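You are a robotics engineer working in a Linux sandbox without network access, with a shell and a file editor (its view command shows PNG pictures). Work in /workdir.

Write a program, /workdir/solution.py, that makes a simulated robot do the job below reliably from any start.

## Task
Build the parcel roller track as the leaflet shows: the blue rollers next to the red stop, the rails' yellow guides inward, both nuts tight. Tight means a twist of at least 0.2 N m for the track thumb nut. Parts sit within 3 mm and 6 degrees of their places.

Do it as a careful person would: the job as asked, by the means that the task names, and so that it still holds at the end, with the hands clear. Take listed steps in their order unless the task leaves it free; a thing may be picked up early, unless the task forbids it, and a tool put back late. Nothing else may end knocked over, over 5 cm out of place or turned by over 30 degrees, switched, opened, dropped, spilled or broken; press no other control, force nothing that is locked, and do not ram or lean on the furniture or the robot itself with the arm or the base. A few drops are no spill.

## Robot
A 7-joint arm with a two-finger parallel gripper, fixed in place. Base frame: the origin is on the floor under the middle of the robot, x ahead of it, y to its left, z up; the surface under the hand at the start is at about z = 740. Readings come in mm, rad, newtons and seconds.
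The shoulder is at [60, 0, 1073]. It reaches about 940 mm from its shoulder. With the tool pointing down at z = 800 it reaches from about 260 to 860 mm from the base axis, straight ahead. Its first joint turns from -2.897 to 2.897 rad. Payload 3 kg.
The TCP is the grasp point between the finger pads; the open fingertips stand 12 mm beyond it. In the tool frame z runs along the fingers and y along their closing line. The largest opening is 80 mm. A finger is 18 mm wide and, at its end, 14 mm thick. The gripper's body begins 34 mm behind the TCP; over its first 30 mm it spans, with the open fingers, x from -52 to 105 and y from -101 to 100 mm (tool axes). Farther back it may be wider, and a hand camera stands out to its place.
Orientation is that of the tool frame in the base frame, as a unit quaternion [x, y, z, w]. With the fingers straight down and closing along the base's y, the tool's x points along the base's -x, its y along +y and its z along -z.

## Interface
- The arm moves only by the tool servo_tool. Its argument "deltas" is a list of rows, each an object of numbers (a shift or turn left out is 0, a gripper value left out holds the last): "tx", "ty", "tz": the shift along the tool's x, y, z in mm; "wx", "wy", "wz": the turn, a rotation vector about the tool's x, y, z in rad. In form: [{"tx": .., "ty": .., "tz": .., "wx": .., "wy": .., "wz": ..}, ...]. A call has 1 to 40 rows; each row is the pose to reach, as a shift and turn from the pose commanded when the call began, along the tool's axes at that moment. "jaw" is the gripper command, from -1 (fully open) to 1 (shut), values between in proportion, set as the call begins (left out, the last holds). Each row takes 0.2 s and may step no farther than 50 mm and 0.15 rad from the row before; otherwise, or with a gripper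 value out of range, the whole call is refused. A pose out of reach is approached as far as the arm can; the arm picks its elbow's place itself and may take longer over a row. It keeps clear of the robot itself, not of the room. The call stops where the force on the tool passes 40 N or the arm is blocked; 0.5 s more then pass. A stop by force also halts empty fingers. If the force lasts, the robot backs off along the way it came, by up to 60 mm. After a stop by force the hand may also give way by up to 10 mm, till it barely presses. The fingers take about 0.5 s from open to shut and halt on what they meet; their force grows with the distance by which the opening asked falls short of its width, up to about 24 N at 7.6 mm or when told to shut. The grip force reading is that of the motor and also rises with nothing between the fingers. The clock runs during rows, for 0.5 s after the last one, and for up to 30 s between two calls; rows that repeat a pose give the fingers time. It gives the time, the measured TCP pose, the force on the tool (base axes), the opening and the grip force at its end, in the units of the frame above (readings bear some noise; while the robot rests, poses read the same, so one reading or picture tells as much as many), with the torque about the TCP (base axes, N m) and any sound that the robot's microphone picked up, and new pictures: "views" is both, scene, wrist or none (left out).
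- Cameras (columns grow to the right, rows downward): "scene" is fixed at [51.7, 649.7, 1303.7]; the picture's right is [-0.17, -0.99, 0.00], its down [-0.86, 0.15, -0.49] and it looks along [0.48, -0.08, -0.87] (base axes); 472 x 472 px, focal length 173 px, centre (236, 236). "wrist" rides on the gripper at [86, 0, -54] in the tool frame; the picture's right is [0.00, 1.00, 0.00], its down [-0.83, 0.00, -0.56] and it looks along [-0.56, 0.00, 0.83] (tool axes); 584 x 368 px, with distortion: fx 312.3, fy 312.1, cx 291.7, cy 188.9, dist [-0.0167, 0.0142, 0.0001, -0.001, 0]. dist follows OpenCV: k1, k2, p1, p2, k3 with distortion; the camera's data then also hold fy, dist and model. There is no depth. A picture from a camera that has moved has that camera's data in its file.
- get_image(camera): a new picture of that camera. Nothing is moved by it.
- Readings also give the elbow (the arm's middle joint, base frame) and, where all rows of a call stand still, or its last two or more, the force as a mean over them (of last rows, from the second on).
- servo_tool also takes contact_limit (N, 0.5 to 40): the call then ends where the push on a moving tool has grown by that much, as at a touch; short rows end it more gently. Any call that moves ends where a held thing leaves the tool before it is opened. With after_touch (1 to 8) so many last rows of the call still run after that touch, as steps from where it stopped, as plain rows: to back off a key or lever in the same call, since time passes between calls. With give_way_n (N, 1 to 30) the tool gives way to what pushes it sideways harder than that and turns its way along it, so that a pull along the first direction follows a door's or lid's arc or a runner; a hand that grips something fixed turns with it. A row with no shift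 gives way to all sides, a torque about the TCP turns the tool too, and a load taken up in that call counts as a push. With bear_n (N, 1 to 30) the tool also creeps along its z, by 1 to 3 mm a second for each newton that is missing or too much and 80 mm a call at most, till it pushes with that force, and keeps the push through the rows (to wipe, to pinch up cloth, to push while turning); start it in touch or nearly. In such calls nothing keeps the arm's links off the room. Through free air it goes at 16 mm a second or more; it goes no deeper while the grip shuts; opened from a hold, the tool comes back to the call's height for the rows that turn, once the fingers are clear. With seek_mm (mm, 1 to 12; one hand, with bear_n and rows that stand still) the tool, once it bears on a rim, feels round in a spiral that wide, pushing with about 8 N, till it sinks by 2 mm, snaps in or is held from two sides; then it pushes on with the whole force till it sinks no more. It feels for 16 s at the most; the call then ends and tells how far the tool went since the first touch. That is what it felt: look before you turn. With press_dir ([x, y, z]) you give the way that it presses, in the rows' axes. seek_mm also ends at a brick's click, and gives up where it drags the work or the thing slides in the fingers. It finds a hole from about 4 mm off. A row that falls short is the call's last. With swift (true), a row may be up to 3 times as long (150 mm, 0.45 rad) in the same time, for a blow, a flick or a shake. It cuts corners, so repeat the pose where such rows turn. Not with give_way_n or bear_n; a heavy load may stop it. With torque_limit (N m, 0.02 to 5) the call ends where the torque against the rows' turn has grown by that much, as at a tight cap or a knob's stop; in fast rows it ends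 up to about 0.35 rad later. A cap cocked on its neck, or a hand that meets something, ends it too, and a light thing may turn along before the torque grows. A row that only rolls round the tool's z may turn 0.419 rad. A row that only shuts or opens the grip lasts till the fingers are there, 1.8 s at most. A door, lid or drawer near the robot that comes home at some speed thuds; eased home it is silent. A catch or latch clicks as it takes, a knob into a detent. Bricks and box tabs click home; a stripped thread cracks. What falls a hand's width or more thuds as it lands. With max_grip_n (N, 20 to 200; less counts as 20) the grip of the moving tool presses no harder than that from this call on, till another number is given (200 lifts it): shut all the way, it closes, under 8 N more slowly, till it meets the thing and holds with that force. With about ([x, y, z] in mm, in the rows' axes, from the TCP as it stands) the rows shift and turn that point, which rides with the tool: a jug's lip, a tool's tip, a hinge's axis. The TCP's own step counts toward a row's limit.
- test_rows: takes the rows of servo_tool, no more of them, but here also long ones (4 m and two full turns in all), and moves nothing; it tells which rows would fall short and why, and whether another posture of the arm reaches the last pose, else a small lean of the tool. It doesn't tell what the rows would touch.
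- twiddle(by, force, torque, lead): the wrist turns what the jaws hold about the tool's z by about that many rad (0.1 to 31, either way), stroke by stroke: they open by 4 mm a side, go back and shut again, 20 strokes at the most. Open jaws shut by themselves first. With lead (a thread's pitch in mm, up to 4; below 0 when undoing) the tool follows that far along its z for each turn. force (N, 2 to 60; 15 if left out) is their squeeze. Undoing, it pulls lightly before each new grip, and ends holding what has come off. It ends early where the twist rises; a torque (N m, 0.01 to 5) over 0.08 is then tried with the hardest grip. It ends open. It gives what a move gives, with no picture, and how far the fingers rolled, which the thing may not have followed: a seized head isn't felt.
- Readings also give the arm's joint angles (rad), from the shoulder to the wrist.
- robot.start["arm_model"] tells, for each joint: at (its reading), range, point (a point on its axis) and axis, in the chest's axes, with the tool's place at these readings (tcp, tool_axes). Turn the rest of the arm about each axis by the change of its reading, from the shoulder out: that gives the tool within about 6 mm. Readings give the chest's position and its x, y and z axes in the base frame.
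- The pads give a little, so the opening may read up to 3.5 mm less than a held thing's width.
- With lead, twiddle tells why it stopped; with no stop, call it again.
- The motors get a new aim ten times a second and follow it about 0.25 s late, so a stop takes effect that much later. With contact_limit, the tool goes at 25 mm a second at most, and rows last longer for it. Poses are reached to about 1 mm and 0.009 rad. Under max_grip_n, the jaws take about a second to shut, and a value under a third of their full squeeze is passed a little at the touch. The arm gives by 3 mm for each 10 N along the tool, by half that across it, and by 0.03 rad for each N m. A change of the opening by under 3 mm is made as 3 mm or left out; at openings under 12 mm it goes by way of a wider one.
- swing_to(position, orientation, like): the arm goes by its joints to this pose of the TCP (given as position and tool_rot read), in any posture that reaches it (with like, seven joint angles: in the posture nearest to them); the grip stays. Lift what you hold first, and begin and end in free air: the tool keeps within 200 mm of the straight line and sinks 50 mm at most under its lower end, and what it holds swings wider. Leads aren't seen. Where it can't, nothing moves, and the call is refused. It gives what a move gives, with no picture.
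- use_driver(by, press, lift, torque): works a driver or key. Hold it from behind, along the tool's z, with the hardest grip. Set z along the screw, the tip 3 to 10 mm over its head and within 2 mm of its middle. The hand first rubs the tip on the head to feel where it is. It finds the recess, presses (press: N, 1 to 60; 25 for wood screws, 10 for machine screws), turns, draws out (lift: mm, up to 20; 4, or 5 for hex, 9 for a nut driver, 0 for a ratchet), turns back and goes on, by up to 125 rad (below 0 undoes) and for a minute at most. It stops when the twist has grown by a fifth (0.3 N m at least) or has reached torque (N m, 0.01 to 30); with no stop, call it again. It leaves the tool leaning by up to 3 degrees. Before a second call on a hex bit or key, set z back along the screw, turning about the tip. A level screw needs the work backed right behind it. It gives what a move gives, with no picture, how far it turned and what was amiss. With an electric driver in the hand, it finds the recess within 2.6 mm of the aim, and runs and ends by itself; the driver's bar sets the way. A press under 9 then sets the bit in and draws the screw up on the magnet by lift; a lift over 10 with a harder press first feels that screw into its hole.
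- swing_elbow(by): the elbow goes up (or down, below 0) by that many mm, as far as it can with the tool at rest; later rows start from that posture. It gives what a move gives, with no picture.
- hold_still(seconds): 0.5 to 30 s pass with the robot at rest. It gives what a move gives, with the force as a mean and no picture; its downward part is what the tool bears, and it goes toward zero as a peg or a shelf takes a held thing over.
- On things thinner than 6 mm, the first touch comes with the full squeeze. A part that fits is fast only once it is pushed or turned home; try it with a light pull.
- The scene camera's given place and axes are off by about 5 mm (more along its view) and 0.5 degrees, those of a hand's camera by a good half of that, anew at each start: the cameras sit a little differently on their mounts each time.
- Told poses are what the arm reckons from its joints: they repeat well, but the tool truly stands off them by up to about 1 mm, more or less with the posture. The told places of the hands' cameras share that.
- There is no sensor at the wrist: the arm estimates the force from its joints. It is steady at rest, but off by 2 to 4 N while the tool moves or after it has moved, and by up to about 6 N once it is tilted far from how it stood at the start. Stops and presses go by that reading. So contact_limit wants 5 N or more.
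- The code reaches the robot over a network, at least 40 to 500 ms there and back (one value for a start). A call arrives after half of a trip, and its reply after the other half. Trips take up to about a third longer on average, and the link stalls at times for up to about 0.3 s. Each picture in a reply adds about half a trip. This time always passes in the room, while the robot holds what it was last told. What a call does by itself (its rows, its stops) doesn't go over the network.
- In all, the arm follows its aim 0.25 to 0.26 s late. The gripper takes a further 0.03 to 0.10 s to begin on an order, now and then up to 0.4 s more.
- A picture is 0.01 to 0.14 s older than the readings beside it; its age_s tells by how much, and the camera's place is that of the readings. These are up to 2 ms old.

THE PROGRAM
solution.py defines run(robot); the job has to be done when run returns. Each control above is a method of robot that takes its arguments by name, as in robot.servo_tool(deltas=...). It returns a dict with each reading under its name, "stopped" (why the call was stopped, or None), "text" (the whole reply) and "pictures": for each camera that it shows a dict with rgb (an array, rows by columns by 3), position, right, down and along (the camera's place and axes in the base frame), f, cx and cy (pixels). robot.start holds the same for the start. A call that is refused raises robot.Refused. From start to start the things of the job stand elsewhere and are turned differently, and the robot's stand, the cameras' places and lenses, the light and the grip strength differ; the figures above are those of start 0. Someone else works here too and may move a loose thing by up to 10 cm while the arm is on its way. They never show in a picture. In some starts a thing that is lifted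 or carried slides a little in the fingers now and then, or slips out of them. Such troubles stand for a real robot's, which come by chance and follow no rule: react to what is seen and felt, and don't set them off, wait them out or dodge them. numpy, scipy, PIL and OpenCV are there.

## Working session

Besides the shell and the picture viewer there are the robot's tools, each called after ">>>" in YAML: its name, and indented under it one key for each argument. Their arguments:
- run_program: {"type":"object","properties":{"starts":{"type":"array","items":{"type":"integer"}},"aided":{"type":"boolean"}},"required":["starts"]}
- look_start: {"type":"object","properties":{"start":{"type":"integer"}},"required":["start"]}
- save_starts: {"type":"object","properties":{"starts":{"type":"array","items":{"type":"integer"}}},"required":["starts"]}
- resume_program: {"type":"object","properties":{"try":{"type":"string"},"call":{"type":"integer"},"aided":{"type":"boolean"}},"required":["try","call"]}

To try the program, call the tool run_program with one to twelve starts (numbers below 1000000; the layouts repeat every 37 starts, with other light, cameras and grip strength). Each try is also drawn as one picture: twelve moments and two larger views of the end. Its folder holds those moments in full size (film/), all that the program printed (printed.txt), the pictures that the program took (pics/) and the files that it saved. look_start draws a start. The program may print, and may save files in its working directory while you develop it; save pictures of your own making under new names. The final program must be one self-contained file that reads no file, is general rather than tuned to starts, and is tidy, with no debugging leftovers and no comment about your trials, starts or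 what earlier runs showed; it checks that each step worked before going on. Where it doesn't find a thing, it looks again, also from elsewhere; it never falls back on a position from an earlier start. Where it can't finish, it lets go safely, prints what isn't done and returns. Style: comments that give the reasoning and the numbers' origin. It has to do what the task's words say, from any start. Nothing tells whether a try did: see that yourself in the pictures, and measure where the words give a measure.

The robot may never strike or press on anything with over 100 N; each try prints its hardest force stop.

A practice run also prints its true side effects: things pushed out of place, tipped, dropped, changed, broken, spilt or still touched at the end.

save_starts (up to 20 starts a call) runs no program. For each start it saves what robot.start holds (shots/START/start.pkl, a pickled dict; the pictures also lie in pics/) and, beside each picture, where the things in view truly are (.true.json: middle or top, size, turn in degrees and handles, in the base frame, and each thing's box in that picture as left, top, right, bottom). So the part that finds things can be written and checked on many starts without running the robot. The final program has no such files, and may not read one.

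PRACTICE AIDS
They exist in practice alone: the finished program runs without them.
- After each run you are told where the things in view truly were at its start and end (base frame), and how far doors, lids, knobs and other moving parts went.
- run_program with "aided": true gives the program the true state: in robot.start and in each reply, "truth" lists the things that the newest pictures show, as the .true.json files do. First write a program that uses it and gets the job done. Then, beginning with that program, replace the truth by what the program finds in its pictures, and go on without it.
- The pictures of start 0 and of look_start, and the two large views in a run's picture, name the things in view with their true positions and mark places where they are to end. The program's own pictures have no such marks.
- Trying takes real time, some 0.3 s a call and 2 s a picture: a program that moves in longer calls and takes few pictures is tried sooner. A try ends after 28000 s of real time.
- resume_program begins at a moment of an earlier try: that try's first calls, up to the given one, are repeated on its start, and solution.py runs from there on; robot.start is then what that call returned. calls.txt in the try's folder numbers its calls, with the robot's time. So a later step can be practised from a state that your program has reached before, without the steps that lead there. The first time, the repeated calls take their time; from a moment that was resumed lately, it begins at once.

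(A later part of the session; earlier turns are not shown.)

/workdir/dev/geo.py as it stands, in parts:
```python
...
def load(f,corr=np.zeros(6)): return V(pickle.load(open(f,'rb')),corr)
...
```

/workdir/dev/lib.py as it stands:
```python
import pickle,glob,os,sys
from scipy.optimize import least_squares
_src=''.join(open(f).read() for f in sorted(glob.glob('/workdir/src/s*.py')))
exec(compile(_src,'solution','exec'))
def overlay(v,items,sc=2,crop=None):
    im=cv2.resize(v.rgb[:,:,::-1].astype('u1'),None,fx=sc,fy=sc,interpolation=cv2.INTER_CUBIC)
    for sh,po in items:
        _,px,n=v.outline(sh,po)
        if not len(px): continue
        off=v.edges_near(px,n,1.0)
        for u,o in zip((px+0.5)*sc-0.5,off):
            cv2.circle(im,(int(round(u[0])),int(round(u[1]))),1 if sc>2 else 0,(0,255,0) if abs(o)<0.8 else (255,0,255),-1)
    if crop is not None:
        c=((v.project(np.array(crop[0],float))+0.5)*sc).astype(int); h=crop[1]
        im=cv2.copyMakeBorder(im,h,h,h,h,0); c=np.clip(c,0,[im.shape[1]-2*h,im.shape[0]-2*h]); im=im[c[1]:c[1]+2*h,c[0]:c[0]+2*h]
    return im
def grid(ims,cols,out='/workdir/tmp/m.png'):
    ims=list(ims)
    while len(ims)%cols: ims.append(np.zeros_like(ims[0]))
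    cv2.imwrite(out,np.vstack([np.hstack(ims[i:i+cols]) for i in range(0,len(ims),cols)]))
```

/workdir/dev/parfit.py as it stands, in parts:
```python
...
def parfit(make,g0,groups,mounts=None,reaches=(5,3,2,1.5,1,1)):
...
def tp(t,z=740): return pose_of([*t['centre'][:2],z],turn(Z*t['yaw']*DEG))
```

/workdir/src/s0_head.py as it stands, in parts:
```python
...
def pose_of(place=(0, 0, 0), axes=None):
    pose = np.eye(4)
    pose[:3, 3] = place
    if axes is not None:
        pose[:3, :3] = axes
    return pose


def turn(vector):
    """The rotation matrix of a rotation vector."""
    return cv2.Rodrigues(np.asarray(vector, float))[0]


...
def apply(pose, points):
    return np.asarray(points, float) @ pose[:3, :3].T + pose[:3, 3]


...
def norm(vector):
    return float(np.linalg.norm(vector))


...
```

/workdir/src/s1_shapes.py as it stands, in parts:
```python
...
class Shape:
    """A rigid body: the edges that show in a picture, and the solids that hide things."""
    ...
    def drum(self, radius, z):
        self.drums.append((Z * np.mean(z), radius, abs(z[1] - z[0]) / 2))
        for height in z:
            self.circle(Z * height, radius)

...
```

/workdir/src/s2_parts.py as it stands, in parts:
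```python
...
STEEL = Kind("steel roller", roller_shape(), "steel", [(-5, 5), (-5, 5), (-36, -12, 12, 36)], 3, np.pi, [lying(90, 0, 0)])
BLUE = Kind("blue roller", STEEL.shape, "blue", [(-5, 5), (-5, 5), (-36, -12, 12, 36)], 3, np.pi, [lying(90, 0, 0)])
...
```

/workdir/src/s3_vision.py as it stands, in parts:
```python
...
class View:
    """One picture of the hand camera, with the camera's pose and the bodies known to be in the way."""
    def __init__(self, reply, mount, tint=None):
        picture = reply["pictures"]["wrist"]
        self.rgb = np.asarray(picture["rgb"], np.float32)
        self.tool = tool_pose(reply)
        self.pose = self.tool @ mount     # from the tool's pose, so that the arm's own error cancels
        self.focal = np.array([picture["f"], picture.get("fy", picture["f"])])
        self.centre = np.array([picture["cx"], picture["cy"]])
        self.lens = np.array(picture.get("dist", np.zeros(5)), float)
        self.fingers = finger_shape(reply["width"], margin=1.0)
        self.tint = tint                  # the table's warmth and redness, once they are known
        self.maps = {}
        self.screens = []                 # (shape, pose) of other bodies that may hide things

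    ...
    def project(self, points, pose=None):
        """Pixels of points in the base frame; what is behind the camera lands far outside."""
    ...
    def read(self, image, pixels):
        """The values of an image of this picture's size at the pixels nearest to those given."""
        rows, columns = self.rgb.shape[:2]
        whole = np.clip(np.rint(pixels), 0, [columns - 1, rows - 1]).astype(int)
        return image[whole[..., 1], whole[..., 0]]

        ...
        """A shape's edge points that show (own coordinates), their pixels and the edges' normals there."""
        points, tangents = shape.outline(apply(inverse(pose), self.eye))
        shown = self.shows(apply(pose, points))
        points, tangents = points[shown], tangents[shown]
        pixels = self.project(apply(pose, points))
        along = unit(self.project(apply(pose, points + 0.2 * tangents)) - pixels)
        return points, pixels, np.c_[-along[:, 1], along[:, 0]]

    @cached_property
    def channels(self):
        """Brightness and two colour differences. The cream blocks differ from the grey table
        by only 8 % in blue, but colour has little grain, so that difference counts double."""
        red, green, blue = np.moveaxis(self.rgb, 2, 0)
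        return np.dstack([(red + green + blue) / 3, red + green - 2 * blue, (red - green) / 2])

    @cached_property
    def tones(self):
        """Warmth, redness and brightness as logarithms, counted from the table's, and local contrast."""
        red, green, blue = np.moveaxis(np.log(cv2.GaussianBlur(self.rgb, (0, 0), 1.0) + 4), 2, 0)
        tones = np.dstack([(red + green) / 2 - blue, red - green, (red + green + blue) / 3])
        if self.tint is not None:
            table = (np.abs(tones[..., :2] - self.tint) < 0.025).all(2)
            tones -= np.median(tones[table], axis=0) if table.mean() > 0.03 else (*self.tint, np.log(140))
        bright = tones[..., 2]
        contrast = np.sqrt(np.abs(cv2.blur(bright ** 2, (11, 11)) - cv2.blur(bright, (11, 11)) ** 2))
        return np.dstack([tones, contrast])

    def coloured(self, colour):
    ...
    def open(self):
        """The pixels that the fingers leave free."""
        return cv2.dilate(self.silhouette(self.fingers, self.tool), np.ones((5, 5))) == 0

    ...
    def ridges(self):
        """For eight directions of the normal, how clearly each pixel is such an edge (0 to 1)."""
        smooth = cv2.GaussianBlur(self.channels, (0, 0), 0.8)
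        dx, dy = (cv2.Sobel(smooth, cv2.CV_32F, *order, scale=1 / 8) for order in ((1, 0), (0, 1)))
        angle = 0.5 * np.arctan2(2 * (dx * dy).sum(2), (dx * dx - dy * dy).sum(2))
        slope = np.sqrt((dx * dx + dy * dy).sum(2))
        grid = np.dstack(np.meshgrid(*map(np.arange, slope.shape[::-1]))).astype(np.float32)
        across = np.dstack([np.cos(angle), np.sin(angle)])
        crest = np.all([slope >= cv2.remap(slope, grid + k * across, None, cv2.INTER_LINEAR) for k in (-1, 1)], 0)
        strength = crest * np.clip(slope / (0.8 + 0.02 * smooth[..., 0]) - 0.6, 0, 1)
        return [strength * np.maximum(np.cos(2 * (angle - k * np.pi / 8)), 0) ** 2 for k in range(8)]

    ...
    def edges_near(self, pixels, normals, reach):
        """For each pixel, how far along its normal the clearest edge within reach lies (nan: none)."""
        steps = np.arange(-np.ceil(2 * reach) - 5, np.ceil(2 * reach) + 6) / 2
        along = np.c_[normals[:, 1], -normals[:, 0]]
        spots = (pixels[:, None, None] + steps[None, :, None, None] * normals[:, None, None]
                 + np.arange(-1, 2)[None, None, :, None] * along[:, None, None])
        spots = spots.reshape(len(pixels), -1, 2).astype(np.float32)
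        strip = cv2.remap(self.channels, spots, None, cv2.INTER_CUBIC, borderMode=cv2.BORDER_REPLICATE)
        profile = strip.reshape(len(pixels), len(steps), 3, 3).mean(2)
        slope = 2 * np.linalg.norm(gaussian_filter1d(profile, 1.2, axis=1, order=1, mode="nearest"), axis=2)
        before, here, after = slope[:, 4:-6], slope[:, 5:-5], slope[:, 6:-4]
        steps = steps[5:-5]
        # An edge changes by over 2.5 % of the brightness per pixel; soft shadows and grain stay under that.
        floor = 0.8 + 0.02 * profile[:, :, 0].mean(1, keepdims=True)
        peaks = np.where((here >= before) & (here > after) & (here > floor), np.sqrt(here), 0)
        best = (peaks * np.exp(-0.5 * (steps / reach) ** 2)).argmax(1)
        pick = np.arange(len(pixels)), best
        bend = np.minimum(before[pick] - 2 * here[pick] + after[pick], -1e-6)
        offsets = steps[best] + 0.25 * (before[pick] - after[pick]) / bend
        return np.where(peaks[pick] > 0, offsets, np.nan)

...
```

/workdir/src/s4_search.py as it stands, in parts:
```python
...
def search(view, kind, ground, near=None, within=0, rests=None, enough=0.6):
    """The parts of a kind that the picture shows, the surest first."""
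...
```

View /workdir/tmp/m.png

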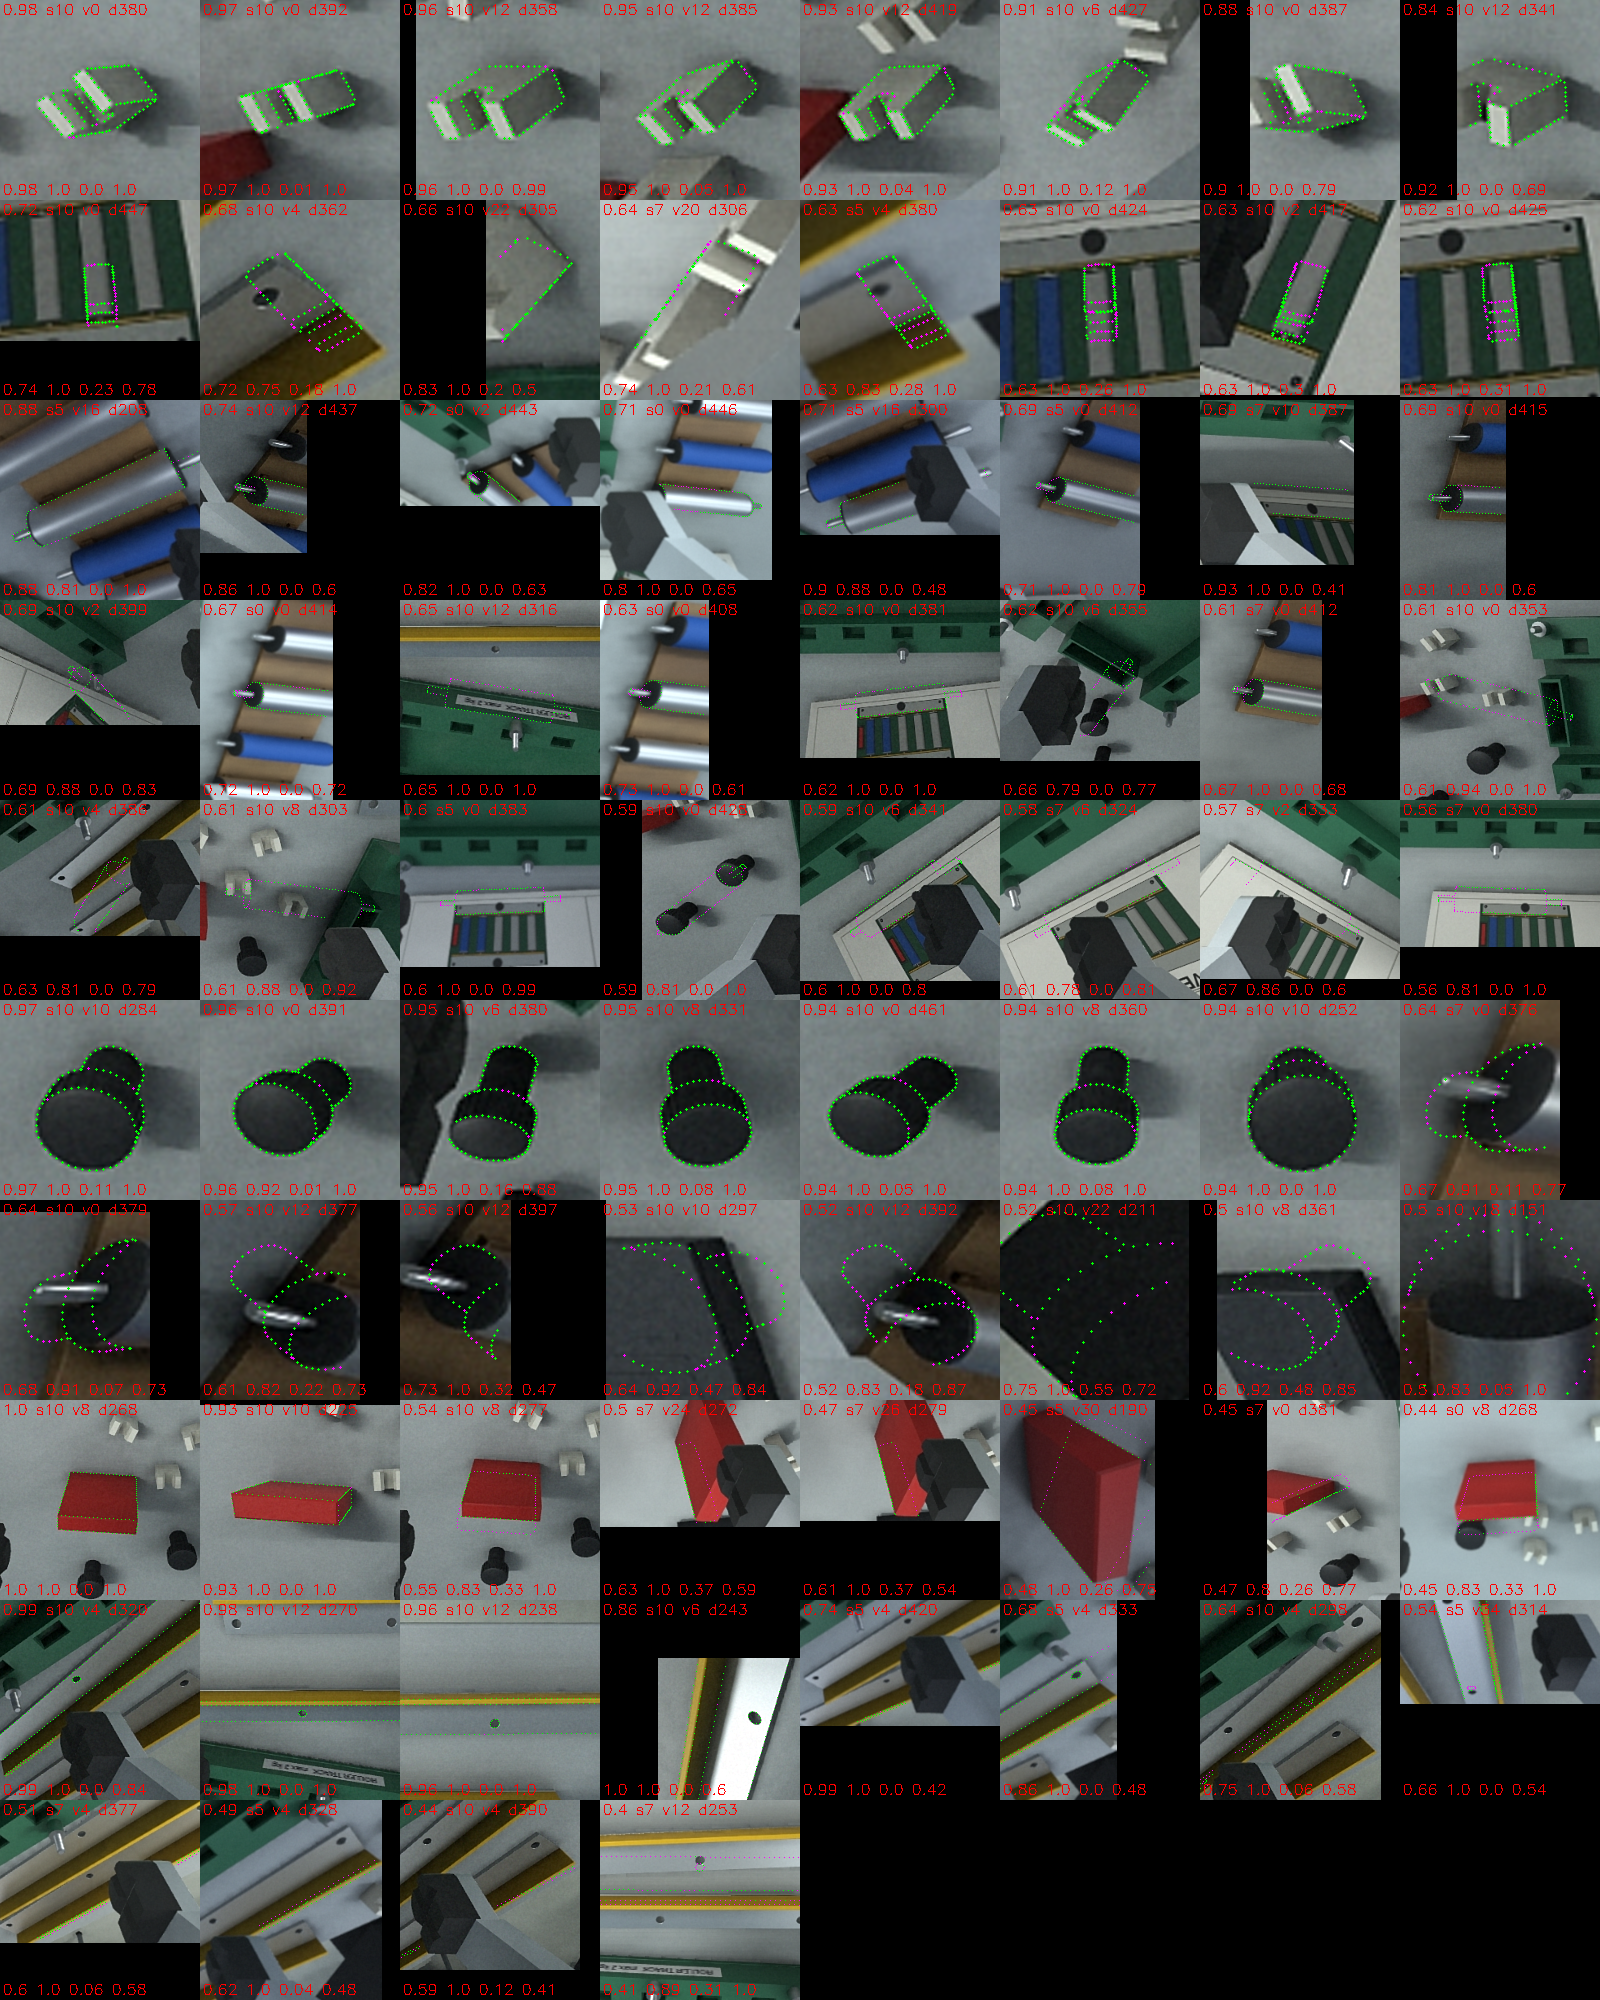

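```bash
cd /workdir && cat > tmp/q.py <<'E'
exec(open('dev/parfit.py').read())
M=pickle.load(open('tmp/mounts.pkl','rb'))
ims=[]
for s in S:
    for i in (0,8,16):
        v=View(R[s][i][1],M[s]); ch=v.channels
        sm=cv2.blur(ch,(1,3)); sl=np.linalg.norm(2*gaussian_filter1d(sm,0.6,axis=1,order=1),axis=2)/2
        b=ch[...,0]; print(s,i,[ (lo,np.median(sl[(b>lo)&(b<lo+40)]).round(2)) for lo in(20,60,100,140)])
for s,i in ((0,16),(7,17),(5,19),(7,19)):
    v=View(R[s][i][1],M[s],np.array({0:(-.08,-.11),5:(-.13,-.10),7:(-.03,-.07)}[s]))
    ps=search(v,STEEL,lambda p:np.full(len(p),744.))+search(v,BLUE,lambda p:np.full(len(p),744.))
    p=min(ps,key=lambda p:norm(p.middle-v.eye))
    for z in(-57,57): ims.append(overlay(v,[(p.shape,p.pose)],5,(apply(p.pose,[0,0,z]),180)))
grid(ims,4)
E
python tmp/q.py | sed 's/np.float32//g'
```

```text
0 0 [(20, (1.06)), (60, (0.78)), (100, (1.18)), (140, (0.78))]
0 8 [(20, (0.96)), (60, (0.81)), (100, (1.98)), (140, (0.8))]
0 16 [(20, (1.43)), (60, (2.32)), (100, (1.49)), (140, (0.7))]
5 0 [(20, (1.21)), (60, (1.09)), (100, (0.97)), (140, (0.94))]
5 8 [(20, (1.0)), (60, (1.93)), (100, (1.08)), (140, (0.9))]
5 16 [(20, (1.68)), (60, (1.5)), (100, (1.09)), (140, (0.95))]
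7 0 [(20, (1.25)), (60, (1.0)), (100, (1.03)), (140, (0.94))]
7 8 [(20, (1.1)), (60, (1.3)), (100, (1.41)), (140, (0.93))]
7 16 [(20, (1.83)), (60, (1.53)), (100, (1.17)), (140, (0.96))]
10 0 [(20, (1.65)), (60, (1.69)), (100, (1.52)), (140, (1.54))]
10 8 [(20, (1.66)), (60, (2.06)), (100, (1.62)), (140, (1.44))]
10 16 [(20, (1.99)), (60, (1.61)), (100, (1.45)), (140, (5.29))]
```

View /workdir/tmp/m.png

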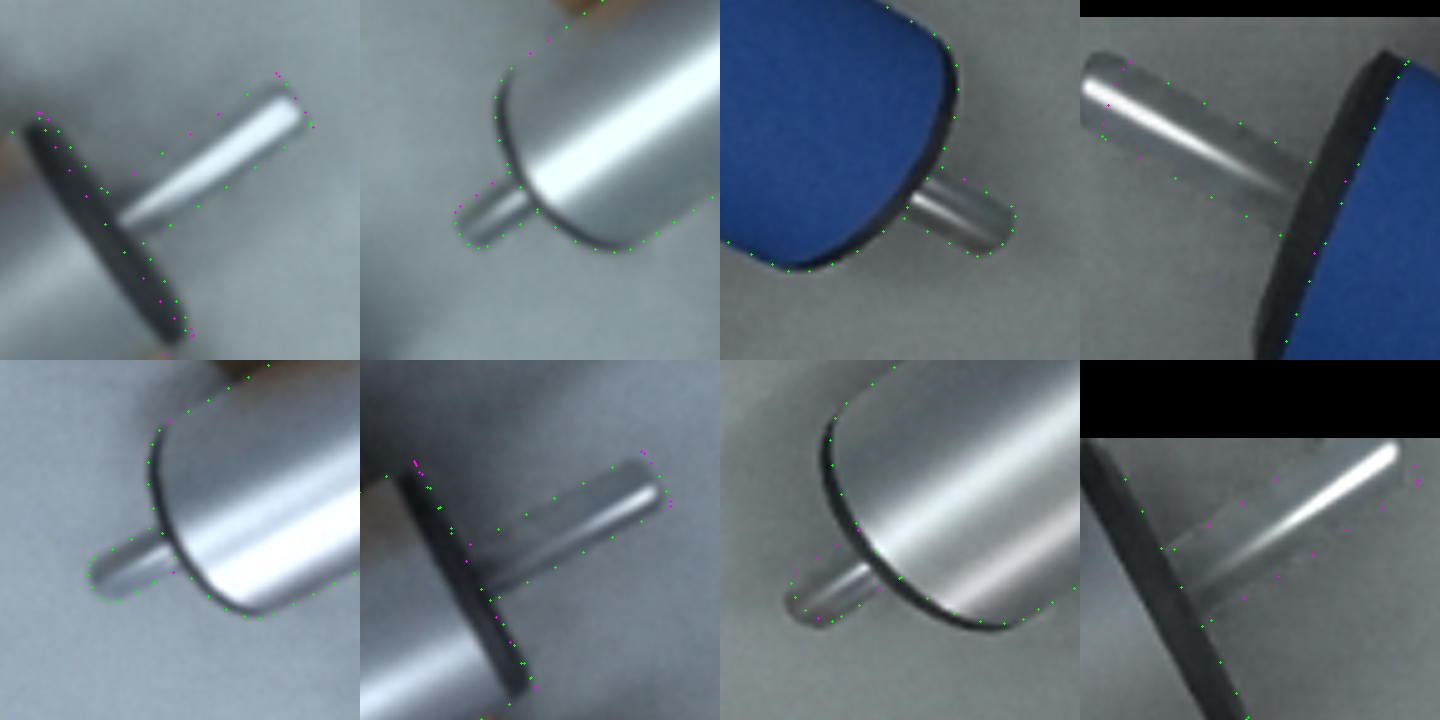

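```bash
cd /workdir && python - <<'E'
s=open('src/s3_vision.py').read()
s=s.replace('''        # An edge changes by over 2.5 % of the brightness per pixel; soft shadows and grain stay under that.
        floor = 0.8 + 0.02 * profile[:, :, 0].mean(1, keepdims=True)
''','''        floor = self.least_slope(profile[:, :, 0].mean(1, keepdims=True))
''').replace("slope / (0.8 + 0.02 * smooth[..., 0]) - 0.6","slope / self.least_slope(smooth[..., 0]) - 0.6")
s=s.replace('''    @cached_property
    def tones(self):''','''    @cached_property
    def grain(self):
        """The usual slope of the channels per pixel: most of a picture is plain, so this is its noise."""
        slopes = gaussian_filter1d(cv2.blur(self.channels, (1, 3)), 0.6, axis=1, order=1)
        return float(np.percentile(np.linalg.norm(slopes, axis=2), 45))

    def least_slope(self, brightness):
        """What counts as an edge: well over the grain, and steeper than a soft shadow's 1 % per pixel."""
        return 2 * self.grain + 0.012 * brightness

    @cached_property
    def tones(self):''')
open('src/s3_vision.py','w').write(s)
E
cat > tmp/q.py <<'E'
exec(open('dev/parfit.py').read())
M=pickle.load(open('tmp/mounts.pkl','rb'))
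def roller(g):
    s=Shape(3); s.drum(g[0],(-g[1],g[1])); s.drum(g[2],(-g[3],g[3])); s.drum(g[4],(-g[5],g[5])); return s
for name in('steel roller','blue brake roller'):
  gs=[]
  for s in (0,5,7):
    rs=[r for n,r in R[s] if n=='roller'][2:]; vs=[View(r,M[s]) for r in rs]
    ts=[t for n,r in R[s] for t in r['truth'] if t['name']==name]
    t=min(ts,key=lambda t:norm(vs[-1].project(np.array(t['centre']))-vs[-1].centre))
    gs.append((vs,tp(t,759)@pose_of((0,0,0),turn(X*np.pi/2)),[1,1,1,0,0,1]))
  _,P,_=parfit(roller,[13,48.3,12.8,50.3,2.9,68.8],gs,reaches=(2,1.5,1,1,1)); print([p[2,3].round(2) for p in P])
E
python tmp/q.py
```

```text
roller [13.03, 48.17, 12.76, 50.15, 2.9, 68.87] med 0.22
[np.float64(759.12), np.float64(759.13), np.float64(759.18)]
roller [12.92, 48.18, 12.43, 50.19, 2.9, 68.79] med 0.24
[np.float64(759.12), np.float64(759.26), np.float64(759.34)]
```

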